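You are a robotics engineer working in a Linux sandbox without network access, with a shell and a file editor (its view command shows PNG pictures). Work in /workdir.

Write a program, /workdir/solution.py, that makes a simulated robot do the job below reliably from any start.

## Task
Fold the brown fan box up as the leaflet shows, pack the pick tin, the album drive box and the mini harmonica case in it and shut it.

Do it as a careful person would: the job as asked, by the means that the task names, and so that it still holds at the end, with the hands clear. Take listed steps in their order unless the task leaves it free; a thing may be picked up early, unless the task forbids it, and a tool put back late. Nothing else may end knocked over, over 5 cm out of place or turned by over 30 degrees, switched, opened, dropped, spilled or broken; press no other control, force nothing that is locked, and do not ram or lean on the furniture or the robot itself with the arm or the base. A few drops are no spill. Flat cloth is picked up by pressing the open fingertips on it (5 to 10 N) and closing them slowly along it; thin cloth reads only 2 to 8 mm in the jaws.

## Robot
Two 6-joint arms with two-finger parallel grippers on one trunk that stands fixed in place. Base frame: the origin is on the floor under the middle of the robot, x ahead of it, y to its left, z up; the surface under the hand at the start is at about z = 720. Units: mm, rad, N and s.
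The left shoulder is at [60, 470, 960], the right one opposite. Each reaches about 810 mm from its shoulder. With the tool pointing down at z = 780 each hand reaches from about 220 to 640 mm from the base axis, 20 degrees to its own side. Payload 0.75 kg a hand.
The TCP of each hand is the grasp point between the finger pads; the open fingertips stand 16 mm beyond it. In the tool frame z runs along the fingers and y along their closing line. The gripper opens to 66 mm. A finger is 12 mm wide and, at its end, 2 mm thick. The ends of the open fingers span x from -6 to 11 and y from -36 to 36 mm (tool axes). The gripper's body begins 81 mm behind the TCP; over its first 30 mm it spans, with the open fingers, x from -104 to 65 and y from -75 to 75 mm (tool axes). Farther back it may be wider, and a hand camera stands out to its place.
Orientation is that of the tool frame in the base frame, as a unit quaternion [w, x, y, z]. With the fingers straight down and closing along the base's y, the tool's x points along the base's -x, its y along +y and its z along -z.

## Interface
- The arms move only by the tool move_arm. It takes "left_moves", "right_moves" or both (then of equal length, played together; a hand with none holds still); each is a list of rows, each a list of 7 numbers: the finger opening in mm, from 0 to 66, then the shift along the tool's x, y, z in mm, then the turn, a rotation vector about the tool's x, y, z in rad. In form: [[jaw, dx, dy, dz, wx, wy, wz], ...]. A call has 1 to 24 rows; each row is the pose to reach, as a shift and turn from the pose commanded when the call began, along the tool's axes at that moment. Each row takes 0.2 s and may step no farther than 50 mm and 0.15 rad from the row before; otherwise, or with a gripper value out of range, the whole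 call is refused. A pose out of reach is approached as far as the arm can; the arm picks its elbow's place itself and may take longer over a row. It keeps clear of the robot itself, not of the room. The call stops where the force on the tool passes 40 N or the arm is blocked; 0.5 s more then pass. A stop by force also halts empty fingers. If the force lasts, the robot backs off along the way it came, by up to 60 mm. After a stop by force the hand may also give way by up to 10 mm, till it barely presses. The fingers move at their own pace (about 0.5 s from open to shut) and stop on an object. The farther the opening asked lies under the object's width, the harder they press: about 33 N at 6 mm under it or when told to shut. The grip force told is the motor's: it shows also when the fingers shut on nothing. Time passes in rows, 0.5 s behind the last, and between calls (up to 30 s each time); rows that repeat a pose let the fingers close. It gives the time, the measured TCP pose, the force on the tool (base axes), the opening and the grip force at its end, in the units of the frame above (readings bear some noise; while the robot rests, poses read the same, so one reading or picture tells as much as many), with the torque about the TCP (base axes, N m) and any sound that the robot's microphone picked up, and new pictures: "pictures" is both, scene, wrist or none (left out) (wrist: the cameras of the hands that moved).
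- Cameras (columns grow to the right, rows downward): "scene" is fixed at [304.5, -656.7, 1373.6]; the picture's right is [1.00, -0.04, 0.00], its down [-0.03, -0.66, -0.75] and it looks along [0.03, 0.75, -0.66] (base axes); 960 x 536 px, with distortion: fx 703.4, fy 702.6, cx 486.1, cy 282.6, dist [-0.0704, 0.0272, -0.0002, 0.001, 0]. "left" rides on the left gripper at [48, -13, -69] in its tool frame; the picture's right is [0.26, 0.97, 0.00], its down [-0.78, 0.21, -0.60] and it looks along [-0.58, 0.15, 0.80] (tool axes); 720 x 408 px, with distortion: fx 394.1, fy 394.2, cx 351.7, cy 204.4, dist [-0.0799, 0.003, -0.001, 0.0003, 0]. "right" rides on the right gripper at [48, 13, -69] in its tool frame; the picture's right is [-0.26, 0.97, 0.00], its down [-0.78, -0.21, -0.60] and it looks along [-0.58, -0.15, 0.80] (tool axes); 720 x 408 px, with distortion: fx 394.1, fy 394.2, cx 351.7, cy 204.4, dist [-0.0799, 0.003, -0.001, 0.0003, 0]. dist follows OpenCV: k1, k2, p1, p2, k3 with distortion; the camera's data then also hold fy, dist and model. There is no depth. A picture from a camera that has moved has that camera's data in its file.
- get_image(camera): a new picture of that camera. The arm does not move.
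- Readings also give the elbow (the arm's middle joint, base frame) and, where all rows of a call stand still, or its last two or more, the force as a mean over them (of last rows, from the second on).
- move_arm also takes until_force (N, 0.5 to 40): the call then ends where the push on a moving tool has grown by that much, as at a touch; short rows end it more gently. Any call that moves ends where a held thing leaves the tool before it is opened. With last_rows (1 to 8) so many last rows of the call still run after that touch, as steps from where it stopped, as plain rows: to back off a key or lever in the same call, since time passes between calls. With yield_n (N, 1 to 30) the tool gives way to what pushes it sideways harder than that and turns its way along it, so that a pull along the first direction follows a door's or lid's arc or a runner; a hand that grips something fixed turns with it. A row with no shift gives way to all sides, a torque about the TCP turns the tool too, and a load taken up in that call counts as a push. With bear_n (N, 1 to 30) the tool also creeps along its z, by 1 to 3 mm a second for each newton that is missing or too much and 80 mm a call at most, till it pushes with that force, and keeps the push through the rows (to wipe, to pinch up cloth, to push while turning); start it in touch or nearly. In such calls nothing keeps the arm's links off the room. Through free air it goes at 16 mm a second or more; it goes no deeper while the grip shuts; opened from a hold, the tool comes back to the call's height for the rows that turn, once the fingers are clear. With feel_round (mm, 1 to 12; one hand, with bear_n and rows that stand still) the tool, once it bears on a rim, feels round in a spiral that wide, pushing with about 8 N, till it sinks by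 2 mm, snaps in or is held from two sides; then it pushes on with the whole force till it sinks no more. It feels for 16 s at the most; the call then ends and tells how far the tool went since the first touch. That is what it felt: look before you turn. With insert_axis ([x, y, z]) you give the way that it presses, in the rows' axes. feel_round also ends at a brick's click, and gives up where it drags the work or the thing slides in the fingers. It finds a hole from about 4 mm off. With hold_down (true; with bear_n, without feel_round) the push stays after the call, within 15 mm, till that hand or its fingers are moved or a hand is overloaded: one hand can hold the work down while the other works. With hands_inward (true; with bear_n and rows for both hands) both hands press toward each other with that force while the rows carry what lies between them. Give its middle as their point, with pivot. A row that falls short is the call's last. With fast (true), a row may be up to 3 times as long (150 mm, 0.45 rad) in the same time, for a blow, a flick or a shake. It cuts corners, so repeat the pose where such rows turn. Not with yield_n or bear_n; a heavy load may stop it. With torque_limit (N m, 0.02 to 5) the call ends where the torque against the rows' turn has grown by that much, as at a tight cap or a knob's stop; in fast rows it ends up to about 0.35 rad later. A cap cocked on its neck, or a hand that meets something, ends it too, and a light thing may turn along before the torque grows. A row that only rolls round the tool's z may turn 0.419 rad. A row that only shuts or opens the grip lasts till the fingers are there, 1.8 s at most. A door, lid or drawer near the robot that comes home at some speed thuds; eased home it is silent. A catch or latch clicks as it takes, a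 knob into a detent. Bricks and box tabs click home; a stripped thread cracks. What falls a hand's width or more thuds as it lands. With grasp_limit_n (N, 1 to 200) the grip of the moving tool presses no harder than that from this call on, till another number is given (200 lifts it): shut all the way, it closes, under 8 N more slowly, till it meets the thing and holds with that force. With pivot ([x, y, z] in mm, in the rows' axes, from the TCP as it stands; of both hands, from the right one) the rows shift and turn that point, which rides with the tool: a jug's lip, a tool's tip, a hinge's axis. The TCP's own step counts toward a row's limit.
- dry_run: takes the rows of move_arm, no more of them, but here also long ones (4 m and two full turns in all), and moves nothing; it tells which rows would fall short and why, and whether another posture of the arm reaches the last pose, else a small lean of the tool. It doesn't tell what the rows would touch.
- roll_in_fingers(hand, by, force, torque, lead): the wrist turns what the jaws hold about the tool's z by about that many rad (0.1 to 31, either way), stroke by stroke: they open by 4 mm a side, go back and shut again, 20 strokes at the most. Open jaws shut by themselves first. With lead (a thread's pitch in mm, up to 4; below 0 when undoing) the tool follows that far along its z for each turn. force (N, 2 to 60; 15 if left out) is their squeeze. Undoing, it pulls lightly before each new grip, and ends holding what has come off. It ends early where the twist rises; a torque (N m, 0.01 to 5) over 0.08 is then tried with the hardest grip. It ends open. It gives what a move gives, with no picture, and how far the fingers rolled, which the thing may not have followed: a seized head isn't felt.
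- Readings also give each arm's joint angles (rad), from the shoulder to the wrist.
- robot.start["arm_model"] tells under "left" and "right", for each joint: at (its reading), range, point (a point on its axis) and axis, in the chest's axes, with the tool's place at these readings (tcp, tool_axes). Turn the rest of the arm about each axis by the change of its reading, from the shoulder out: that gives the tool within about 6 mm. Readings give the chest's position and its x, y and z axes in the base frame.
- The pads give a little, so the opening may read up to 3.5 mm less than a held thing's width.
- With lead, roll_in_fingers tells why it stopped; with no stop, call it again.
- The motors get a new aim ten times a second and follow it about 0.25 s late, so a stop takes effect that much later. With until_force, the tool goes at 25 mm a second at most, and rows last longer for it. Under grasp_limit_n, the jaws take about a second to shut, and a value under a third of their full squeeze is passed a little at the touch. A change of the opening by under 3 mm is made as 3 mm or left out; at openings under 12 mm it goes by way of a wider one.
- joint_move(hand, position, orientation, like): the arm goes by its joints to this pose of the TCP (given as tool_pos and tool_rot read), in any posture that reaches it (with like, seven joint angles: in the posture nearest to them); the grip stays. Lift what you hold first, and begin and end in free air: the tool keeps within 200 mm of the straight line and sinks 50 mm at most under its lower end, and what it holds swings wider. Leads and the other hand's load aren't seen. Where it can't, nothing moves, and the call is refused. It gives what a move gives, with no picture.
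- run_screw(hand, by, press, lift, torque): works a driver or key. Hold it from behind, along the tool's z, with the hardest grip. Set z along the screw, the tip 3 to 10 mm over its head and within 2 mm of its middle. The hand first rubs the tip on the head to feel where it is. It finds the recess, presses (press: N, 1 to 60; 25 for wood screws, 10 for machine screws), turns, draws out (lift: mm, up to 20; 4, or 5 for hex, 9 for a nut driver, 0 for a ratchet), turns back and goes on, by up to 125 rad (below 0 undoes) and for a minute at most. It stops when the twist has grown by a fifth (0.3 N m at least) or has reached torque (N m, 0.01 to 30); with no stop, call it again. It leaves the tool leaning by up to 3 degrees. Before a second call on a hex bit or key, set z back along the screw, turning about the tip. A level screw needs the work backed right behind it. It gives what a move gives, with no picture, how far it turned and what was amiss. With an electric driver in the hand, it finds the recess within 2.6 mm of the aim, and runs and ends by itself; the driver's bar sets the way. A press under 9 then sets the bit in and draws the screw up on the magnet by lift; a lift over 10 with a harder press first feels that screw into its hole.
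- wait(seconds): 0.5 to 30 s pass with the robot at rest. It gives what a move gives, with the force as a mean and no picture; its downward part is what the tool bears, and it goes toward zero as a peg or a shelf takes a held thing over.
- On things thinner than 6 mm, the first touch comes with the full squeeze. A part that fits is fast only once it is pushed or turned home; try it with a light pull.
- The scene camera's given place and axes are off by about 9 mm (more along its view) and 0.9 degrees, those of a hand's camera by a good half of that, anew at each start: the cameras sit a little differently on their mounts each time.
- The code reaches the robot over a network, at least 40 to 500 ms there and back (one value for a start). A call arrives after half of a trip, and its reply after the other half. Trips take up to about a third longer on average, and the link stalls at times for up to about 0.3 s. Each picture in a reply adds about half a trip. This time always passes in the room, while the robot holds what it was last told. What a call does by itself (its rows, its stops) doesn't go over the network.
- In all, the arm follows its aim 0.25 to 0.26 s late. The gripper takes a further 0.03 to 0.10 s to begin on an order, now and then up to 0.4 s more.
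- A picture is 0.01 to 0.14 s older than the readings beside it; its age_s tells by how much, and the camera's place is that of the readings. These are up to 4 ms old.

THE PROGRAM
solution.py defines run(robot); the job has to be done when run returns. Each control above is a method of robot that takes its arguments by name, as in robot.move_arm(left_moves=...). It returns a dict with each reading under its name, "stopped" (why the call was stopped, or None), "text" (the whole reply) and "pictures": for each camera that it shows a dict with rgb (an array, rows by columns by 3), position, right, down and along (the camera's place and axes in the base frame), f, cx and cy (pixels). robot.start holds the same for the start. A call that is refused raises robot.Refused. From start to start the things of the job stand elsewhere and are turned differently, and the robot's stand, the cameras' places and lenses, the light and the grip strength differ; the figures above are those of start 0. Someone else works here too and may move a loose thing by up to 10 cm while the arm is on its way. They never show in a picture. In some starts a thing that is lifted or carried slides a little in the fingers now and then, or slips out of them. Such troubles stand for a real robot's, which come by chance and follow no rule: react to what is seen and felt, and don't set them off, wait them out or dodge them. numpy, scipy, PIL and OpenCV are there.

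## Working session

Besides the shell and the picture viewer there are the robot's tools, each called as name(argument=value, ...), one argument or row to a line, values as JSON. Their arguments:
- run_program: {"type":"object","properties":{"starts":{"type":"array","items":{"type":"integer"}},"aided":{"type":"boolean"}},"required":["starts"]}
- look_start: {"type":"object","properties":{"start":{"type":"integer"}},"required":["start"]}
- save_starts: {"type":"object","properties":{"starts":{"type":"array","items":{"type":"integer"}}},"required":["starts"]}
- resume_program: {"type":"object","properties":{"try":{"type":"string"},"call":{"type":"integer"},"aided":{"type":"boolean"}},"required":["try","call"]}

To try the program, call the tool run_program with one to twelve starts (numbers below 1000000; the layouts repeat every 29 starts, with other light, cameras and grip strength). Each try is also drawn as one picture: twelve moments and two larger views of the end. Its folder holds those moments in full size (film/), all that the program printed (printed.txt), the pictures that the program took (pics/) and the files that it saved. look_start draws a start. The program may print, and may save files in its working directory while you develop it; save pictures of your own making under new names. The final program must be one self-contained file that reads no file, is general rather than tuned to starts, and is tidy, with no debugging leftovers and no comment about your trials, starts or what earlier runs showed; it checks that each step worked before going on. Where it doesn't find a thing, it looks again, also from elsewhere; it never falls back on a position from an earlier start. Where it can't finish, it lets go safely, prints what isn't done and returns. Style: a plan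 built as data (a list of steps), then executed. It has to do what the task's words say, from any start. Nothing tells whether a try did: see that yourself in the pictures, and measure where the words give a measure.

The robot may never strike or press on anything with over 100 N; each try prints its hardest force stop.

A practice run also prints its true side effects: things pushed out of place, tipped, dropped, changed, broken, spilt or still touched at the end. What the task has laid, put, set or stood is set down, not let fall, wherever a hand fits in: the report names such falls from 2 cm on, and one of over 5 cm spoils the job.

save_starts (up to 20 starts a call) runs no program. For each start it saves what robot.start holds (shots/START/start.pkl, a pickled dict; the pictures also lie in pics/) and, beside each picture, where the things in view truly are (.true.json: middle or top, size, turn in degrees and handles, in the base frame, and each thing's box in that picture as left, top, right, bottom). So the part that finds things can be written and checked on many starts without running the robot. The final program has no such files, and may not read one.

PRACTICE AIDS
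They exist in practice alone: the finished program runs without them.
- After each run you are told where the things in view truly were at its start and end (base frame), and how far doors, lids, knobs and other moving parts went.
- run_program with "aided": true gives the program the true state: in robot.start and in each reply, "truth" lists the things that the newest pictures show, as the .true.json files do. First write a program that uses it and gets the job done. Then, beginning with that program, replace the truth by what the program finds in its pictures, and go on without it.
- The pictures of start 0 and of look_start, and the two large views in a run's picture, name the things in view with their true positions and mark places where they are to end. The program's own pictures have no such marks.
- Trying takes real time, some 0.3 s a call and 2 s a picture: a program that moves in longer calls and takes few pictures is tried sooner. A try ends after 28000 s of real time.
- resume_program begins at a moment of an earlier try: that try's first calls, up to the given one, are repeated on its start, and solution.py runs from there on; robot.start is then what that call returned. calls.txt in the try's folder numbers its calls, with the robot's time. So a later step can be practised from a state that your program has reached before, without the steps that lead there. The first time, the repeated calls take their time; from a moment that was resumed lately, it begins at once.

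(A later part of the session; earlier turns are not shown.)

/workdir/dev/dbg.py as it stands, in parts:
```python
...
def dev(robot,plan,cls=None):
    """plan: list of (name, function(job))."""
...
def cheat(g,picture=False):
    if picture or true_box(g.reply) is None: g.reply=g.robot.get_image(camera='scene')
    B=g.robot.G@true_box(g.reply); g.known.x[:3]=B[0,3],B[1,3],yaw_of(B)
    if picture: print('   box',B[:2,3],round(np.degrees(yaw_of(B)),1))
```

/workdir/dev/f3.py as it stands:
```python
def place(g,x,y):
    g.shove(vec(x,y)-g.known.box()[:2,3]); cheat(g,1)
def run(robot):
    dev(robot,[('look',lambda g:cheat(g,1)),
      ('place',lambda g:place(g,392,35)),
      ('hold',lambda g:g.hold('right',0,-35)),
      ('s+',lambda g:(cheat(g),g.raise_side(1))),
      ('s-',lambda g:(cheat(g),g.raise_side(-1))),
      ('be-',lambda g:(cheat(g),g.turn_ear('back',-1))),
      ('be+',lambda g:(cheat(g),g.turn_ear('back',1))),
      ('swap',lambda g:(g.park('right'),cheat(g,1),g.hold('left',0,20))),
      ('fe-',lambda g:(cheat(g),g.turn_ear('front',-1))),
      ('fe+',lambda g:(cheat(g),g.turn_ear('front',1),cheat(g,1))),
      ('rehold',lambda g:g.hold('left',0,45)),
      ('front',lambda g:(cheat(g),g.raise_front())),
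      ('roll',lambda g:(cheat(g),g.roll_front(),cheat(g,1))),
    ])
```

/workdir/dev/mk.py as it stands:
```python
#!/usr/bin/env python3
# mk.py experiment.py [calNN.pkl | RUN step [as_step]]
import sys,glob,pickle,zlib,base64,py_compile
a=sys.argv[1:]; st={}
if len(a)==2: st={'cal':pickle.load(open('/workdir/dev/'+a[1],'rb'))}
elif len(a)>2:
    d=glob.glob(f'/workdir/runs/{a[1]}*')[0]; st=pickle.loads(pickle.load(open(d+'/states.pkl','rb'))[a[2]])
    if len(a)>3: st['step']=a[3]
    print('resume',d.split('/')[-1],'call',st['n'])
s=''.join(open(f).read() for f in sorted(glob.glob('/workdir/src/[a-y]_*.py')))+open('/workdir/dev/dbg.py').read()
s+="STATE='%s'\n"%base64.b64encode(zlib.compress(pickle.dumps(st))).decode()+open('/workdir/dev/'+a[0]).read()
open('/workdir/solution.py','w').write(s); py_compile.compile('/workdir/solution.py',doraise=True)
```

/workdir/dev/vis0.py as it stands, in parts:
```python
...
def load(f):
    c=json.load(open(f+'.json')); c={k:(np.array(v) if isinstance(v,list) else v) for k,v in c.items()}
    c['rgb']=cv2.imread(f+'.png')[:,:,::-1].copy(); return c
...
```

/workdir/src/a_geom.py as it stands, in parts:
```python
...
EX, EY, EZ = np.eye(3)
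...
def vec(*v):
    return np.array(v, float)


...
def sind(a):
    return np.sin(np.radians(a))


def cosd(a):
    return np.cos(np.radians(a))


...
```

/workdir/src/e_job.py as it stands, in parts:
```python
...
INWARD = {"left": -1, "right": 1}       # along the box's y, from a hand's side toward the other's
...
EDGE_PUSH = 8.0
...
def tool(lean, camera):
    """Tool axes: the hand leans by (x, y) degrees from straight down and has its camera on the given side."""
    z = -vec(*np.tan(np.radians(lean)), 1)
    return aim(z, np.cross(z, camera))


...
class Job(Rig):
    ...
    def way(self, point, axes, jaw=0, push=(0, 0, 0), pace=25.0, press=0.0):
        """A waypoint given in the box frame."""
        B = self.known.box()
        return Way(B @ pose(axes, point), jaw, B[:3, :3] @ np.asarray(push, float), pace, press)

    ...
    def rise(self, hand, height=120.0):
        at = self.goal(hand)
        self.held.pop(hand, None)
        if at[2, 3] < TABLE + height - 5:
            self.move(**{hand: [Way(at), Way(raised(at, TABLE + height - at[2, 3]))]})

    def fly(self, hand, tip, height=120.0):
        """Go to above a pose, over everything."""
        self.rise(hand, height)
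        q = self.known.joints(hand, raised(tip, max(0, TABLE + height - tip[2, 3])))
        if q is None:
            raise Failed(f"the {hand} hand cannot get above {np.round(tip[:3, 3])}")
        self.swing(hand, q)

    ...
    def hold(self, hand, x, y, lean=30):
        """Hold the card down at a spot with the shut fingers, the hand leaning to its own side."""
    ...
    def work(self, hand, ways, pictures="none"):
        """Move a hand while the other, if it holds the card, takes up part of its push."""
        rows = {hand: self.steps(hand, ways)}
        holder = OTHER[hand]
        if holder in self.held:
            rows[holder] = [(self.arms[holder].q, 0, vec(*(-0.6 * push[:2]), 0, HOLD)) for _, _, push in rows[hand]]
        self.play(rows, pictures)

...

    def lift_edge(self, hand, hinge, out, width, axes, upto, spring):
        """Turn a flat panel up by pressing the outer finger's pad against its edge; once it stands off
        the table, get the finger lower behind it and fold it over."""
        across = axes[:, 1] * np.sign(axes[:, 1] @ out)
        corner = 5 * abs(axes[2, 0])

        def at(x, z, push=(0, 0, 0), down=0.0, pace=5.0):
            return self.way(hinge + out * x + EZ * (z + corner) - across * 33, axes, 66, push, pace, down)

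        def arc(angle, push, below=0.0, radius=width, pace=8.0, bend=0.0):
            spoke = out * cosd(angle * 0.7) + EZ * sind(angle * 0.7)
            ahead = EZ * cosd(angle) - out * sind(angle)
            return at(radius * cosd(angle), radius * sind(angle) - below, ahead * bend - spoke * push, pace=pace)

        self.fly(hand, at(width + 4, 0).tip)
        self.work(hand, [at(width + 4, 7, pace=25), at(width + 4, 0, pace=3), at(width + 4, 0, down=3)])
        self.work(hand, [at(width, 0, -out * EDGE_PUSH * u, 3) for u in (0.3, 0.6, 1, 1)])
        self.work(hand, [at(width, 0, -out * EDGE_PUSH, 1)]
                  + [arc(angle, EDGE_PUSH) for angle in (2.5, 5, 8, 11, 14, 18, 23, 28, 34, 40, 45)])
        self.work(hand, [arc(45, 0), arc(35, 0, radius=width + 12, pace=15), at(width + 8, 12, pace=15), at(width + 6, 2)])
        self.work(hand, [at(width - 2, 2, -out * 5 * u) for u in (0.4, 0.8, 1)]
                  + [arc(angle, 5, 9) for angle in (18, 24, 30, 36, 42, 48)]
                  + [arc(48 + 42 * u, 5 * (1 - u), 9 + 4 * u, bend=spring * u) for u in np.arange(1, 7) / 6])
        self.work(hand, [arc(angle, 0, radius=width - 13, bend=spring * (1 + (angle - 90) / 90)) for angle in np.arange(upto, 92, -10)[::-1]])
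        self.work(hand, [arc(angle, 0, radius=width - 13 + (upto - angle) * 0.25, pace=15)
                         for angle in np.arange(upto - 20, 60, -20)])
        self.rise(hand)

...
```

View /tmp/m.png

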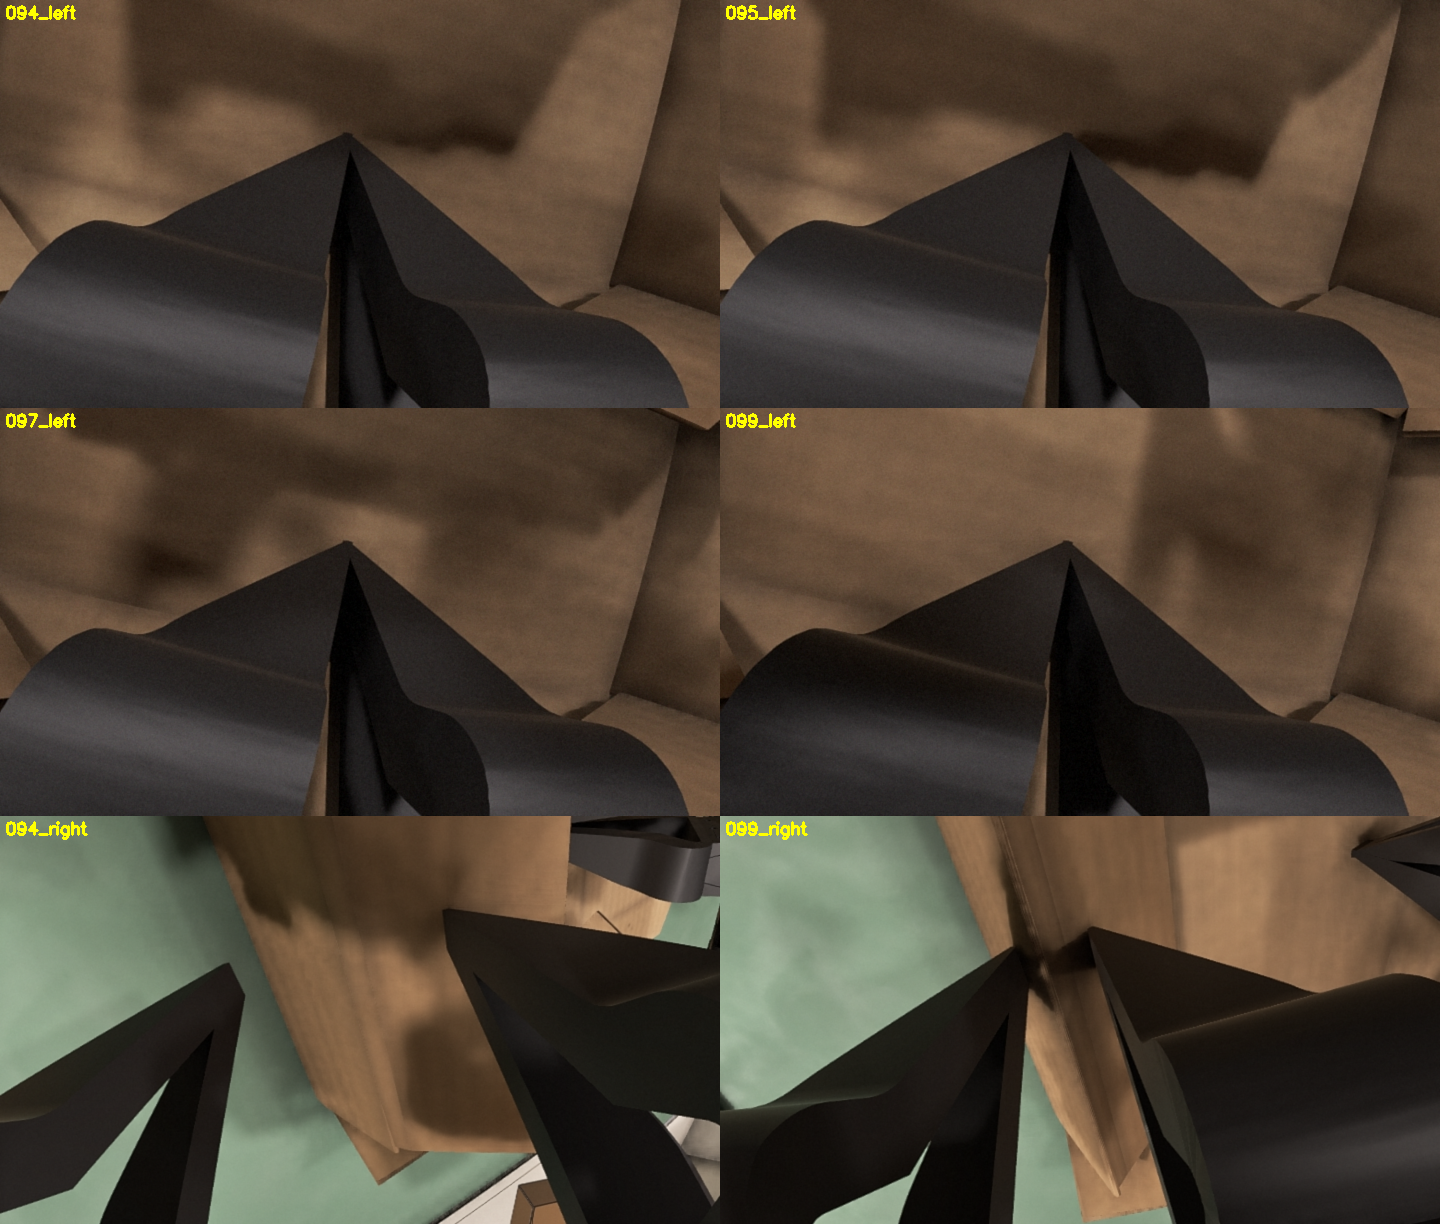

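View /workdir/runs/030_start17/film.png

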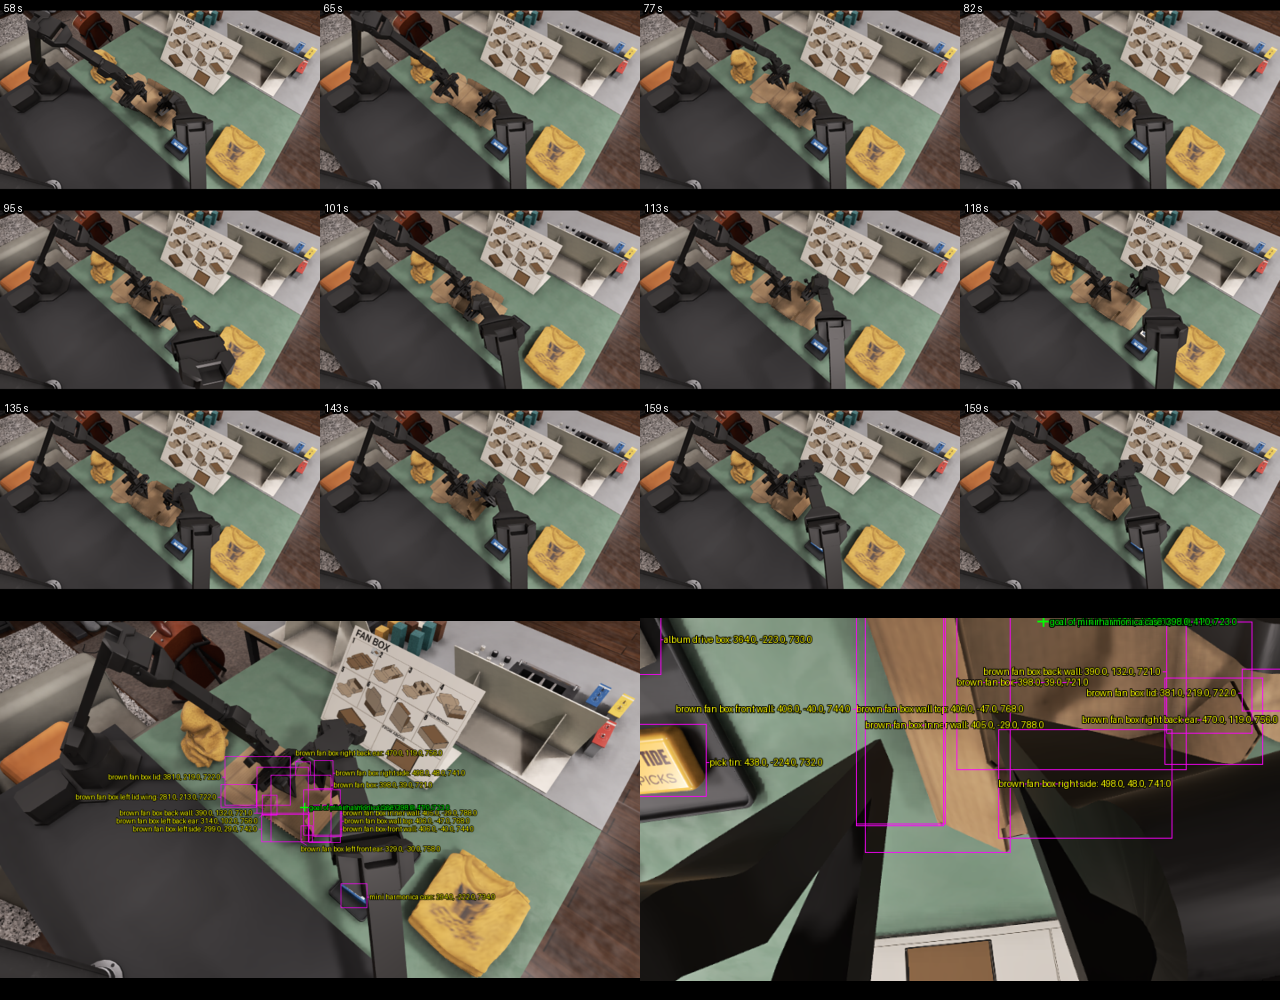

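```bash
cd /workdir && cat runs/028_start17/printed.txt | head -60; echo ------; cat runs/030_start17/printed.txt | head -40; cat dev/f4.py | head -40
```

```text
== s+ @ 9
11 l [105  12   3] e[ 0  0 -1] F[ 5 -3 10] w65 |  
12 l [101  15   3] e[-1  3 -1] F[19 -3  4] w66 |  box[-1  0] 1 
13 l [85 18 36] e[-3  6 -2] F[16 -4 -2] w66 | s+=45 box[-2  1] 2 
14 l [109  12   8] e[1 0 2] F[ 3 -2  2] w66 | s+=18 box[-3  1] 2 
15 l [45  9 36] e[-9 -3 -3] F[ 12 -11  -5] w66 | s+=102 box[-3  1] 2 
16 l [25 10 29] e[ 0 -2  5] F[ 7 -2 12] w66 | s+=139 fe+=-6 be+=-6 box[-3  1] 2 
17 l [77 12 53] e[ 0  0 -1] F[-8  8  2] w66 | s+=72 be+=-0 fe+=-0 box[-3  1] 2 
18 l [ 79  11 119] e[ 3 -1 -1] F[ 0  0 -4] w66 |  box[-3  1] 2 
== s- @ 18
20 l [-106   13    3] e[-1  1 -1] F[-1  4 10] w66 |  
21 l [-101   13    3] e[ 0  1 -1] F[-14   4   9] w66 |  
22 l [-89  16  33] e[-1  4 -5] F[-12   4  -2] w66 | s-=38 box[ 2 -2] -2 
23 l [-109   12    6] e[-1  0  0] F[-2  5  4] w66 | s-=14 box[ 2 -2] -2 
24 l [-47  12  41] e[7 0 2] F[-7  6  5] w66 | s-=98 box[ 2 -1] -2 
25 l [-22  14  27] e[3 2 3] F[-9 10 17] w66 | s-=143 be-=-16 fe-=-16 box[ 2 -1] -2 
26 l [-77  11  56] e[ 0 -1  2] F[ 4 -7 -4] w66 | s-=73 be-=-6 fe-=-6 box[ 2 -1] -2 
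27 l [-79  11 122] e[-2 -1  2] F[ 0  1 -5] w66 |  box[ 2 -1] -2 
== be- @ 27
29 l [-125  100   46] e[-36  52  13] F[ 1 -1  3] w0 |  left hand out of reach, approached as far as the arm can: row 5 (row 5: the arm would meet the robot's body; short by 6.0 mm and 0.0 rad) 
30 l [-126  101   43] e[-41  73  21] F[-1  2  1] w52 |  left hand out of reach, approached as far as the arm can: row 1 (row 1: the arm would meet the robot's body; short by 9.0 mm and 0.0 rad) 
31 l [-129  107   96] e[-43  75  26] F[ 2 -5 -5] w53 |  
32 l [-129  108  146] e[-43  76  26] F[ 0  0 -5] w53 |  
== be+ @ 32
34 l [113  71  35] e[24 23  2] F[-4 12  6] w55 | be+=17 s+=101 back=-2 lid=1 
35 l [93 33 23] e[8 5 1] F[-5  5  7] w0 | s+=107 be+=11 
36 l [86 34 69] e[ 0  2 -1] F[ 4 -4 -3] w52 | s+=72 be+=3 back=0 lid=0 
37 l [ 87  32 121] e[1 0 1] F[ 0  0 -3] w52 |  
== swap @ 37
38 r [  0 -35 121] e[ 0 -1  1] F[ 0  0 -4] w0 |  
   box [396.7  37.6] 5.3
42 l [-1 22  5] e[-1  2  1] F[-3  8 22] w0 |  
== fe- @ 42
44 r [-80 -83  27] e[  9 -35  -6] F[2 1 4] w57 | fe-=20 back=2 s-=114 s+=71 front=-8 top=4 inner=3 box[17 11] 1 tilt 2 stopped in row 19 (right hand): the force on the tool passed its limit at 40 N (the readings are from after the stop); the commanded pose is now the measured one
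                                      ~^^^
  File "solution.py", line 771, in <lambda>
    ('fe-',lambda g:(cheat(g),g.turn_ear('front',-1))),
                              ~~~~~~~~~~^^^^^^^^^^^^
  File "solution.py", line 691, in turn_ear
    self.work(hand, ways)
    ~~~~~~~~~^^^^^^^^^^^^
  File "solution.py", line 630, in work
    self.play(rows, pictures)
    ~~~~~~~~~^^^^^^^^^^^^^^^^
  File "solution.py", line 546, in play
    raise Failed(f"the arm was stopped: {self.reply['stopped']}")
<run_path>.Failed: the arm was stopped: stopped in row 19 (right hand): the force on the tool passed its limit at 40 N (the readings are from after the stop); the commanded pose is now the measured one

{'s+': 71, 'fe+': 0, 'be+': 3, 's-': 114, 'be-': -6, 'fe-': 20, 'back': 2, 'lid': 0, 'front': -8, 'top': 4, 'inner': 3}
------
== rehold @ 54
56 l [  2  22 122] e[3 1 2] F[ 0  1 -4] w0 |  
58 l [ 0 45  5] e[0 0 1] F[-1  1 22] w0 |  
== front @ 58
60 r [  -1 -138    3] e[-1  2  0] F[2 1 7] w66 |  
61 r [   0 -137    3] e[ 0 -1 -1] F[ -6 -17  12] w66 |  
62 r [   1 -130   30] e[  1 -12 -11] F[ -4 -16   2] w66 | inner=18 top=17 
63 r [  -1 -148   17] e[-1 -1 -1] F[-6 -3  3] w66 | inner=3 top=2 
64 r [   2 -116   46] e[ 2 -7 -2] F[-1 -6 -4] w66 | inner=16 top=16 front=13 
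65 r [ -2 -25  62] e[-2  4  6] F[ -7 -12   7] w66 | inner=5 top=6 front=110 fe+=141 fe-=147 s-=59 s+=55 
66 r [  -1 -123  117] e[-1 -2  1] F[ 9  5 -3] w66 | front=54 fe+=77 fe-=82 
== roll @ 66
67 r [ -3 -88  70] e[-3  2  0] F[-7 -6  2] w0 | top=7 front=74 fe+=79 
68 r [ -6 -62  55] e[-6  4  1] F[-7 -7  7] w52 | top=19 inner=13 front=105 fe-=126 fe+=124 s+=57 
69 r [ -5 -48  44] e[-5  6  4] F[-7 -5  9] w43 | top=33 inner=15 front=113 fe-=150 fe+=147 s-=57 s+=56 
70 r [ -5 -44  35] e[-5 11  9] F[-6 -1  9] w35 | top=66 front=115 fe-=158 fe+=158 s-=55 
71 r [ -5 -47  31] e[-5 17 19] F[-5 -2 20] w17 | top=114 inner=-3 fe-=171 fe+=171 s-=53 s+=53 
72 r [ -4 -47  32] e[-4 17 20] F[ 3  6 16] w17 |  
73 r [  0 -67  68] e[ 0 -2 -2] F[ 0  1 -4] w30 | inner=4 top=67 front=77 fe+=104 fe-=104 s-=56 s+=55 
74 r [  0 -67 118] e[ 0 -2 -2] F[ 1  0 -4] w30 | top=62 front=66 fe+=98 fe-=98 
   box [398.9  35.8] 5.0
== end @ 75
{'s+': 55, 'fe+': 98, 'be+': 74, 's-': 56, 'be-': 80, 'fe-': 98, 'inner': 4, 'top': 62, 'front': 66}
def lift(g,s,mode,f=8,press=3,slant=20,lean=4,hand='left'):
    cheat(g)
    e=-INWARD[hand]; hinge=vec(86.5*s,10*e,0); out=EX*s; width=48; axes=tool((lean*s,slant*e),-EY*e); jaw=66
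    cl=axes[:,1]*np.sign(axes[:,1]@out); low=5*sind(slant); fix=np.zeros(3)
    def at(angle, radius, push=0.0, down=0.0, pace=5.0):
        spoke = out * cosd(angle) + EZ * sind(angle)
        if mode=='e9': return g.way(hinge + spoke * radius -cl*33 + EZ * low+fix, axes, jaw, -out * push-EZ*down, pace)
        return g.way(hinge + spoke * radius -cl*33 + EZ * low+fix, axes, jaw, -out * push, pace, down)
    w=at(0,width+3.5,pace=3); err=lambda: g.local(hand)-(inverse(g.known.box())@g.goal(hand))[:3,3]
    gap=lambda: (apply(inverse(g.robot.G@true_box(g.reply))@g.known.box(),g.local(hand)+cl*33)*s)[0]-134.5
    g.robot.quiet=True; so=sys.stdout; sys.stdout=open('/dev/null','w'); t=''
    try:
        g.work(hand, [Way(raised(w.tip,25),jaw),Way(raised(w.tip,7),jaw), w, at(0, width + 3.5, down=press)])
        t+=f'land e{err()} gap {gap():.1f} Fz {g.reply[hand+"_ft_force"][2]:.0f}'
        r=width
        if mode=='centre': fix=err(); r=width+3.5
        g.work(hand,[at(0, r, f * u, press) for u in (0.3, 0.6, 1, 1)])
        t+=f' | push e{err()} gap {gap():.1f} F{np.round(g.reply[hand+"_ft_force"])}'
        if mode=='centre': fix=fix+err()+out*3.5
        g.work(hand, [at(0, width, f, 1)]+ [at(angle, width, f) for angle in (2.5, 5, 8, 11,14,17)])
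        t+=f' -> {angles(g.reply).get("side+" if s>0 else "side-")}'
        g.work(hand,[at(17,width),at(17,width+12)])
    except Failed as x: t+=str(x)
    sys.stdout=so; print('R',s,mode,f,press,slant,lean,t)
import sys
def series(g,s):
    g.fly('left',g.way((120*s,22,0),tool((0,24),-EY)).tip)
    for v in [('old',8,3),('centre',7,2),('centre',7,4),('e9',8,4),('centre',7,2,8),('centre',7,2,20,10)]:
        for k in range(2): lift(g,s,*v)
def run(robot):
    dev(robot,[('s+',lambda g:series(g,-1)),('s-',lambda g:series(g,1))])
```

```bash
cd /workdir && cat runs/029_start17/printed.txt | head -60; tail -30 runs/029_start17/calls.txt | cut -c1-200; python3 - <<'E'
import pickle
L=pickle.load(open('/workdir/runs/030_start17/log.pkl','rb'))
r=L[-1]['r']
for t in r['truth']: print({k:v for k,v in t.items() if k not in('box','pixels')})
E
```

```text
== be- @ 27
29 l [-41  89  25] e[1 0 0] F[-4  6  3] w26 | be-=64 
30 l [-64  33  25] e[-8 -3 -2] F[-3  7  3] w26 | be-=156 s-=61 
31 l [-39  82  26] e[ 0 -2  0] F[ 4 -6 -5] w26 | be-=80 
32 l [-40  83 121] e[-1  0  1] F[ 0  0 -4] w26 |  
== be+ @ 32
34 l [40 86 26] e[-2 -3  1] F[ 2  0 -5] w26 | be+=70 s+=74 
35 l [60 38 29] e[4 2 2] F[-8  7  2] w26 | be+=144 s+=58 
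36 l [40 84 28] e[0 1 2] F[ 6 -6 -4] w26 | be+=74 
37 l [ 42  85 121] e[2 1 1] F[ 0  1 -4] w26 |  
== swap @ 37
38 r [ -1 -36 119] e[-1 -1 -1] F[-1  1 -6] w0 |  
   box [396.7  37.6] 4.8
42 l [-1 19  5] e[-1 -1  1] F[-1  2 20] w0 |  
== fe- @ 42
44 r [-43 -89  24] e[-1  0 -1] F[-7 -6  3] w26 | fe-=68 s-=73 
45 r [-65 -32  25] e[-9  4 -2] F[-5 -8  3] w26 | fe-=158 s-=62 
46 r [-40 -84  26] e[-1  0  0] F[ 6  7 -4] w26 | fe-=81 
47 r [-38 -84 122] e[ 1 -1  2] F[ 0  0 -5] w26 |  
== fe+ @ 47
49 r [ 39 -85  25] e[-4  4  0] F[ 0  0 -4] w26 | fe+=75 s+=73 
50 r [ 60 -36  29] e[ 4 -1  2] F[-12  -9   3] w26 | fe+=148 s+=58 
51 r [ 40 -84  25] e[ 1  0 -1] F[10  8 -5] w26 | fe+=78 
52 r [ 38 -86 121] e[-1 -2  1] F[ 1  1 -3] w26 | fe+=76 
   box [397.7  36.6] 4.8
== end @ 54
{'s+': 58, 'fe+': 76, 'be+': 74, 's-': 62, 'be-': 80, 'fe-': 81}
25 56.3 s move_arm
26 58.4 s move_arm
27 59.9 s move_arm
28 61.2 s joint_move
29 65.0 s move_arm
30 67.7 s move_arm
31 70.0 s move_arm
32 71.7 s move_arm
33 73.2 s joint_move
34 76.9 s move_arm
35 79.7 s move_arm
36 82.0 s move_arm
37 83.7 s move_arm
38 85.8 s move_arm
39 88.0 s joint_move
40 88.2 s get_image
41 89.5 s joint_move
42 92.2 s move_arm
43 94.6 s joint_move
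44 98.3 s move_arm
45 101.1 s move_arm
46 103.4 s move_arm
47 105.1 s move_arm
48 106.8 s joint_move
49 110.5 s move_arm
50 113.2 s move_arm
51 115.6 s move_arm
52 117.3 s move_arm
53 117.5 s get_image
54 117.8 s get_image
{'name': 'brown fan box', 'centre': [398.0, 39.0, 721.0], 'size': [173.0, 138.0, 3.0], 'yaw': 5.0, 'tilt': 0, 'foot_top_z': [720.0, 723.0]}
{'name': 'brown fan box inside', 'top': [398.0, 41.0, 723.0], 'size': [146.0, 101.0], 'yaw': 5.0}
{'name': 'mini harmonica case', 'centre': [294.0, -222.0, 734.0], 'size': [80.0, 30.0, 21.0], 'yaw': 94.0, 'tilt': 0, 'foot_top_z': [724.0, 745.0]}
{'name': 'brown fan box back wall', 'centre': [390.0, 132.0, 721.0], 'moves': 'turns', 'axis': [1.0, 0.09, 0.0], 'pivot': [392.0, 108.0, 721.0], 'now': 0.2, 'shut_open': [90.0, 0.0]}
{'name': 'brown fan box inner wall', 'centre': [405.0, -29.0, 788.0], 'handles': [[404.0, -19.0, 800.0]], 'moves': 'turns', 'axis': [-1.0, -0.09, 0.0], 'pivot': [406.0, -45.0, 771.0], 'now': 4.3, 'shut_open': [90.0, 0.0]}
{'name': 'brown fan box left back ear', 'centre': [314.0, 102.0, 756.0], 'handles': [[336.0, 108.0, 759.0]], 'moves': 'turns', 'axis': [0.55, 0.05, -0.83], 'pivot': [292.0, 95.0, 742.0], 'now': 79.5, 'shut_open': [90.0, 0.0]}
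{'name': 'brown fan box right back ear', 'centre': [470.0, 119.0, 756.0], 'handles': [[451.0, 124.0, 763.0]], 'moves': 'turns', 'axis': [0.56, 0.05, 0.82], 'pivot': [492.0, 114.0, 742.0], 'now': 73.2, 'shut_open': [90.0, 0.0]}
{'name': 'brown fan box wall top', 'centre': [406.0, -47.0, 768.0], 'moves': 'turns', 'axis': [-1.0, -0.09, 0.0], 'pivot': [407.0, -49.0, 765.0], 'now': 62.1, 'shut_open': [90.0, 0.0]}
{'name': 'brown fan box front wall', 'centre': [406.0, -40.0, 744.0], 'moves': 'turns', 'axis': [-1.0, -0.09, 0.0], 'pivot': [405.0, -30.0, 722.0], 'now': 66.0, 'shut_open': [90.0, 0.0]}
{'name': 'brown fan box left side', 'centre': [299.0, 29.0, 742.0], 'moves': 'turns', 'axis': [-0.09, 1.0, 0.0], 'pivot': [312.0, 31.0, 721.0], 'now': 56.2, 'shut_open': [90.0, 0.0]}
{'name': 'brown fan box right side', 'centre': [498.0, 48.0, 741.0], 'moves': 'turns', 'axis': [0.09, -1.0, 0.0], 'pivot': [484.0, 47.0, 721.0], 'now': 55.5, 'shut_open': [90.0, 0.0]}
{'name': 'brown fan box right front ear', 'centre': [480.0, -16.0, 758.0], 'handles': [[459.0, -15.0, 767.0]], 'moves': 'turns', 'axis': [-0.56, -0.05, -0.82], 'pivot': [505.0, -17.0, 742.0], 'now': 97.5, 'shut_open': [90.0, 0.0]}
{'name': 'brown fan box lid', 'centre': [381.0, 219.0, 722.0], 'moves': 'turns', 'axis': [1.0, 0.09, 0.0], 'pivot': [387.0, 155.0, 722.0], 'now': -0.2, 'shut_open': [90.0, 0.0]}
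{'name': 'brown fan box left front ear', 'centre': [329.0, -30.0, 758.0], 'handles': [[352.0, -24.0, 762.0]], 'moves': 'turns', 'axis': [-0.55, -0.05, 0.83], 'pivot': [305.0, -36.0, 742.0], 'now': 97.9, 'shut_open': [90.0, 0.0]}
{'name': 'brown fan box left lid wing', 'centre': [281.0, 213.0, 722.0], 'handles': [[266.0, 223.0, 722.0]], 'moves': 'turns', 'axis': [-0.09, 1.0, 0.0], 'pivot': [300.0, 212.0, 722.0], 'now': 0.1, 'shut_open': [90.0, 0.0]}
{'name': 'brown fan box right lid wing', 'centre': [481.0, 232.0, 722.0], 'handles': [[493.0, 244.0, 722.0]], 'moves': 'turns', 'axis': [0.09, -1.0, 0.0], 'pivot': [463.0, 227.0, 722.0], 'now': 0.1, 'shut_open': [90.0, 0.0]}
```

```bash
cd /workdir && cat > dev/g1.py <<'E'
def side(g,s,upto,force,secs,hand='left'):
    cheat(g)
    e=-INWARD[hand]; hinge=vec(86.5*s,12*e,0); out=EX*s; width=48; axes=tool((4*s,20*e),-EY*e); spring=3.5
    across = axes[:, 1] * np.sign(axes[:, 1] @ out)
    corner = 5 * abs(axes[2, 0])
    def at(x, z, push=(0, 0, 0), down=0.0, pace=5.0):
        return g.way(hinge + out * x + EZ * (z + corner) - across * 33, axes, 66, push, pace, down)
    def arc(angle, push, below=0.0, radius=width, pace=8.0, bend=0.0):
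        spoke = out * cosd(angle * 0.7) + EZ * sind(angle * 0.7)
        ahead = EZ * cosd(angle) - out * sind(angle)
        return at(radius * cosd(angle), radius * sind(angle) - below, ahead * bend - spoke * push, pace=pace)
    g.fly(hand, at(width + 4, 0).tip)
    g.work(hand, [at(width + 4, 7, pace=25), at(width + 4, 0, pace=3), at(width + 4, 0, down=3)])
    g.work(hand, [at(width, 0, -out * EDGE_PUSH * u, 3) for u in (0.3, 0.6, 1, 1)])
    g.work(hand, [at(width, 0, -out * EDGE_PUSH, 1)]+ [arc(angle, EDGE_PUSH) for angle in (2.5, 5, 8, 11, 14, 18, 23, 28, 34, 40, 45)])
    g.work(hand, [arc(45, 0), arc(35, 0, radius=width + 12, pace=15), at(width + 8, 12, pace=15), at(width + 6, 2)])
    g.work(hand, [at(width - 2, 2, -out * 5 * u) for u in (0.4, 0.8, 1)]
              + [arc(angle, 5, 9) for angle in (18, 24, 30, 36, 42, 48)]
              + [arc(48 + 42 * u, 5 * (1 - u), 9 + 4 * u, bend=spring * u) for u in np.arange(1, 7) / 6])
    g.work(hand,[arc(a,0,-2,36,bend=4.5) for a in (100,110,120,130)])
    for a in range(140,upto+1,10): g.work(hand,[arc(a,0,-3,38,bend=min(force,4.5+(a-130)/5))])
    for k in range(secs): g.work(hand,[arc(upto,0,-3,38,bend=force)]*3)
    g.work(hand, [arc(angle, 0, radius=38 + (upto - angle) * 0.25, pace=15) for angle in np.arange(upto - 20, 60, -20)])
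    g.rise(hand)
def run(robot):
    dev(robot,[('s+',lambda g:side(g,1,180,10,3)),('s-',lambda g:side(g,-1,160,10,6))])
E
python3 dev/mk.py g1.py 016 s+
```

```text
resume 016_start17 call 9
```

resume_program(
  try="016_start17",
  call=9,
  aided=true,
)

```text
start 17: the program ran to its end; ended at 79 s after 35 calls; force stops 0; side effects: fan box is still touched; picture: runs/031_start17/film.png
truly, at the start (base frame, mm): brown fan box middle [441.0, 89.0, 722.0], turned 8.0 degrees; pick tin middle [438.0, -224.0, 732.0], turned 85.0 degrees; brown fan box inside top [441.0, 90.0, 723.0], turned 8.0 degrees; album drive box middle [364.0, -223.0, 733.0], turned 89.0 degrees; mini harmonica case middle [294.0, -222.0, 734.0], turned 94.0 degrees; folded tour t-shirt middle [431.0, -441.0, 772.0], turned -90.0 degrees; folded tour t-shirt middle [427.0, -439.0, 751.0], turned -89.0 degrees; merchandise tray middle [366.0, -223.0, 725.0], turned 89.0 degrees; folded tour t-shirt middle [427.0, -445.0, 730.0], turned -91.0 degrees; brown fan box left side middle [332.0, 72.0, 722.0], turned to 0.0 degrees (shut 90.0, open 0.0); brown fan box left front ear middle [346.0, -21.0, 722.0], turned to -0.0 degrees (shut 90.0, open 0.0); brown fan box left back ear middle [318.0, 164.0, 721.0], turned to 0.0 degrees (shut 90.0, open 0.0); brown fan box front wall middle [455.0, -4.0, 722.0], turned to -0.0 degrees (shut 90.0, open 0.0); brown fan box wall top middle [459.0, -31.0, 722.0], turned to -0.0 degrees (shut 90.0, open 0.0); brown fan box inner wall middle [463.0, -57.0, 722.0], turned to 0.0 degrees (shut 90.0, open 0.0); brown fan box back wall middle [428.0, 181.0, 722.0], turned to 0.2 degrees (shut 90.0, open 0.0)
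truly, at the end (base frame, mm): brown fan box middle [395.0, 40.0, 721.0], turned 4.0 degrees; brown fan box inside top [395.0, 42.0, 723.0], turned 4.0 degrees; mini harmonica case middle [294.0, -222.0, 734.0], turned 94.0 degrees; brown fan box front wall middle [402.0, -53.0, 722.0], turned to 0.1 degrees (shut 90.0, open 0.0); brown fan box wall top middle [404.0, -80.0, 722.0], turned to 0.0 degrees (shut 90.0, open 0.0); brown fan box left side middle [310.0, 33.0, 746.0], turned to 94.0 degrees (shut 90.0, open 0.0); brown fan box right side middle [479.0, 46.0, 746.0], turned to 93.8 degrees (shut 90.0, open 0.0); brown fan box inner wall middle [406.0, -107.0, 722.0], turned to -0.0 degrees (shut 90.0, open 0.0); brown fan box left front ear middle [298.0, -56.0, 747.0], turned to -40.4 degrees (shut 90.0, open 0.0); brown fan box right front ear middle [506.0, -39.0, 747.0], turned to -43.2 degrees (shut 90.0, open 0.0); brown fan box left back ear middle [286.0, 118.0, 747.0], turned to -40.4 degrees (shut 90.0, open 0.0); brown fan box back wall middle [388.0, 133.0, 722.0], turned to 0.1 degrees (shut 90.0, open 0.0); brown fan box right back ear middle [491.0, 133.0, 747.0], turned to -43.2 degrees (shut 90.0, open 0.0); brown fan box left lid wing middle [281.0, 216.0, 722.0], turned to 0.1 degrees (shut 90.0, open 0.0); brown fan box lid middle [381.0, 221.0, 722.0], turned to -0.1 degrees (shut 90.0, open 0.0); merchandise tray middle [366.0, -223.0, 725.0], turned 89.0 degrees
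truly, parts that move: brown fan box left side turns from 90 (shut) to 0 (open) degrees: 0 at the start, 0 to 159.2 on the way, 94 at the end; brown fan box left front ear turns from 90 (shut) to 0 (open) degrees: -0 at the start, -73.4 to 0.2 on the way, -40.4 at the end; brown fan box left back ear turns from 90 (shut) to 0 (open) degrees: 0 at the start, -73.3 to 0.3 on the way, -40.4 at the end; brown fan box front wall turns from 90 (shut) to 0 (open) degrees: -0 at the start, -0 to 0.1 on the way, 0.1 at the end; brown fan box wall top turns from 90 (shut) to 0 (open) degrees: -0 at the start, -0 to -0 on the way, 0 at the end; brown fan box inner wall turns from 90 (shut) to 0 (open) degrees: 0 at the start, 0 to 0 on the way, -0 at the end; brown fan box back wall turns from 90 (shut) to 0 (open) degrees: 0.2 at the start, 0 to 0.2 on the way, 0.1 at the end; brown fan box right side turns from 90 (shut) to 0 (open) degrees: 0.2 at the start, 0.2 to 161.2 on the way, 93.8 at the end
== s+ @ 9
11 l [105  12   3] e[ 0  0 -1] F[ 5 -3 10] w65 |  
12 l [101  15   3] e[-1  3 -1] F[19 -3  4] w66 |  box[-1  0] 1 
13 l [85 18 36] e[-3  6 -2] F[16 -4 -2] w66 | s+=45 box[-2  1] 2 
14 l [109  12   8] e[1 0 2] F[ 3 -2  2] w66 | s+=18 box[-3  1] 2 
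15 l [46  9 37] e[-8 -3 -2] F[ 12 -10  -4] w66 | s+=100 box[-3  1] 2 
16 l [24 10 33] e[-6 -2 -1] F[11 -7 -2] w66 | s+=135 box[-3  1] 2 
17 l [21 12 33] e[-4  0  2] F[14 -9 -1] w66 | s+=137 fe+=-4 be+=-4 box[-3  1] 2 
18 l [19 12 31] e[-2  0  5] F[ 4  4 17] w66 | s+=143 fe+=-15 be+=-15 box[-3  1] 2 
19 l [17 11 26] e[-1 -1  6] F[ 4  3 21] w66 | s+=148 fe+=-32 be+=-32 box[-3  1] 2 
20 l [14 11 18] e[-2 -1  5] F[ 1  1 21] w65 | s+=160 be+=-73 fe+=-73 box[-3  1] 2 
21 l [16  9 17] e[ 0 -3 10] F[-2  2 24] w65 | be+=-78 fe+=-78 box[-3  1] 2 
22 l [16  9 17] e[ 0 -3 10] F[-4  3 26] w65 |  box[-3  1] 2 
23 l [16  9 17] e[ 1 -3 10] F[-4  3 24] w65 |  box[-3  1] 2 
24 l [16  9 17] e[ 1 -3 10] F[-4  4 24] w65 |  box[-3  1] 2 
25 l [66 13 66] e[2 1 0] F[-7  7  1] w66 | s+=94 be+=-43 fe+=-43 box[-3  1] 2 
26 l [ 65  15 119] e[ 1  3 -1] F[ 1  0 -6] w66 |  box[-3  1] 2 
== s- @ 26
28 l [-106   13    3] e[-1  1 -1] F[-2  9 17] w66 |  
29 l [-105   13    4] e[-3  1  0] F[-16  10  22] w66 |  box[-3 -1] 0 
30 l [-88  17  35] e[-1  5 -3] F[-13   4  -1] w66 | s-=41 box[ 1 -2] -3 
31 l [-109   13    3] e[-1  1 -3] F[-2  6  2] w66 | s-=16 box[ 1 -2] -3 
32 l [-47  13  39] e[7 1 0] F[-8  6  3] w66 | s-=99 box[ 1 -1] -3 
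33 l [-27  14  33] e[ 4  2 -1] F[-8  5  4] w66 | s-=134 box[ 1 -1] -3 
34 l [-25  14  30] e[-1  2 -2] F[-10   6   7] w66 | s-=138 be-=-5 fe-=-5 box[ 1 -1] -3 
35 l [-23  14  27] e[-2  2  1] F[-10   7  16] w66 | s-=143 be-=-16 fe-=-16 box[ 1 -1] -3 
36 l [-20  13  24] e[-2  1  4] F[-11  11  24] w66 | s-=149 be-=-32 fe-=-32 box[ 1 -1] -3 
37 l [-18  14  19] e[ 0  2 -1] F[-7  3 12] w66 | s-=158 be-=-69 fe-=-69 box[ 1 -1] -3 
38 l [-17  14  19] e[ 1  2 -1] F[-6  2 12] w66 | be-=-71 fe-=-71 box[ 1 -1] -3 
39 l [-17  14  18] e[ 0  2 -2] F[-7  2 12] w66 |  box[ 1 -1] -3 
40 l [-17  14  18] e[ 0  2 -2] F[-7  2 11] w66 | be-=-73 fe-=-73 box[ 1 -2] -3 
41 l [-17  14  18] e[ 0  2 -2] F[-6  2 11] w66 |  box[ 1 -2] -3 
42 l [-17  14  18] e[ 0  2 -2] F[-6  2 11] w66 |  box[ 1 -2] -3 
43 l [-64  11  61] e[-1 -1  0] F[ 4 -8 -4] w66 | s-=94 be-=-40 fe-=-40 box[ 1 -2] -3 
44 l [-66  11 119] e[-2 -1 -1] F[ 0  1 -5] w66 |  box[ 1 -2] -3 
== end @ 44
{'s+': 94, 'fe+': -43, 'be+': -43, 's-': 94, 'be-': -40, 'fe-': -40}
```

```bash
cd /workdir && python3 - <<'E'
import re
s=open('src/e_job.py').read()
i=s.index('    def lift_edge(')
s=s[:i]+'''    def lift_edge(self, hand, hinge, out, width, axes, spring, first=45, upto=90, press=0.0):
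        """Turn a flat panel up by pressing the outer finger's pad against its edge; once it stands off
        the table, get the finger lower behind it and fold it over. spring is the crease's resistance at the edge."""
        across = axes[:, 1] * np.sign(axes[:, 1] @ out)
        corner = 5 * abs(axes[2, 0])

        def at(x, z, push=(0, 0, 0), down=0.0, pace=5.0):
            return self.way(hinge + out * x + EZ * (z + corner) - across * 33, axes, 66, push, pace, down)

        def arc(angle, push, bend, below=0.0, radius=width, pace=8.0):
            spoke = out * cosd(angle) + EZ * sind(angle)
            ahead = EZ * cosd(angle) - out * sind(angle)
            return at(radius * cosd(angle), radius * sind(angle) - below, ahead * bend - spoke * push, pace=pace)

        self.fly(hand, at(width + 4, 0).tip)
        self.work(hand, [at(width + 4, 7, pace=25), at(width + 4, 0, pace=3), at(width + 4, 0, down=3)])
        self.work(hand, [at(width, 0, -out * EDGE_PUSH * u, 3) for u in (0.3, 0.6, 1, 1)])
        self.work(hand, [at(width, 0, -out * EDGE_PUSH, 1)]
                  + [arc(a, EDGE_PUSH, min(spring, a / 11)) for a in (2.5, 5, 8, 11, 14, 18, 23, *range(28, first + 1, 6))])
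        self.work(hand, [arc(first, 0, 0), arc(first - 15, 0, 0, radius=width + 12, pace=15), at(width + 8, 12, pace=15), at(width + 6, 2)])
        self.work(hand, [at(width - 2, 2, -out * 5 * u) for u in (0.4, 0.8, 1)]
                  + [arc(a, 5, min(spring, a / 16), 9) for a in (18, 24, 30, 36, 42, 48)]
                  + [arc(48 + 42 * u, 5 * (1 - u), spring, 9 + 3 * u) for u in np.arange(1, 7) / 6])
        if upto > 90:
            angles = np.arange(upto, 92, -10)[::-1]
            self.work(hand, [arc(a, 0, spring * 1.2, -2, width - 11) for a in angles[:-1]]
                      + [arc(upto, 0, press, -3, width - 10)] * 16)
            self.work(hand, [arc(a, 0, 0, 0, width - 10 + (upto - a) * 0.25, 15) for a in np.arange(upto - 20, 60, -20)])
            self.rise(hand)

    def raise_side(self, s, hand="left"):
        e = -INWARD[hand]
        self.lift_edge(hand, vec(86.5 * s, 12 * e, 0), EX * s, 48, tool((4 * s, 20 * e), -EY * e), 3.3, 46, 150, 8.5)

    def turn_ear(self, end, s, upto=135):
        """Sweep an ear round with the outer finger."""
        hand = "left" if end == "back" else "right"
        e = -INWARD[hand]
        R = tool((3 * s, 20 * e), -EY * e)

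        def at(x, y, z, jaw, push=(0, 0), pace=10):
            return self.way(((x - jaw / 2) * s, y * e, z), R, jaw, (push[0] * s, push[1] * e, 0), pace)

        def swept(angle, radius=38.0, bend=1.0):
            ahead = -vec(cosd(angle), sind(angle))
            x, y = vec(88, 66) + radius * vec(-sind(angle), cosd(angle)) + (0, 5 * sind(angle))
            return at(x, y, 11, 44, ahead * bend * (0.8 + angle / 150))

        ways = [at(108, 104, 62, 44, pace=25), at(108, 104, 11, 44, pace=15)]
        self.fly(hand, ways[0].tip)
        self.work(hand, ways + [swept(angle) for angle in range(0, 61, 15)])
        self.work(hand, [swept(angle) for angle in range(75, upto + 1, 15)] + [swept(upto)] * 8)
        self.work(hand, [swept(angle, bend=0) for angle in range(upto - 20, 50, -20)])
        self.rise(hand)

    def crease_top(self):
        self.lift_edge("right", vec(0, -117, 0), -EY, 51.5, tool((0, -8), -EX), 4.0, 70, 160, 5)

    def raise_front(self):
        self.lift_edge("right", vec(0, -69, 0), -EY, 49, tool((0, -8), -EX), 4.2, 52)

    def roll_front(self):
        def at(z, lean, jaw, push, pace=6.0):
            middle = vec(0, -70, z) + jaw / 2 * vec(0, cosd(lean), sind(lean))
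            return self.way(middle, tool((0, -lean), -EX), jaw, (0, *push), pace)

        self.work("right", [at(38, 30, 66, (5, 0)), at(38, 30, 50, (5, 0)), at(38, 30, 50, (5, 0))], "wrist")
        self.work("right", [at(36, 18, 46, (5, -1))], "wrist")
        self.work("right", [at(25, 10, 40, (4, -4))], "wrist")
        self.work("right", [at(17, 3, 27, (3, -3))], "wrist")
        self.work("right", [at(14, 0, 9, (3, 0))] * 3, "wrist")
        self.work("right", [at(14, 0, 0, (2, 0))] * 3, "wrist")
        self.work("right", [at(14, 0, 30, (0, 0)), at(70, 0, 30, (0, 0), 25)])
        self.rise("right")
'''
open('src/e_job.py','w').write(s)
s=open('dev/f3.py').read()
s=s.replace("""      ('front',""","""      ('top',lambda g:(cheat(g),g.crease_top())),
      ('front',""").replace("hold('left',0,45)","hold('left',0,50)")
open('dev/f3.py','w').write(s)
E
python3 dev/mk.py f3.py 016 s+
```

```text
resume 016_start17 call 9
```

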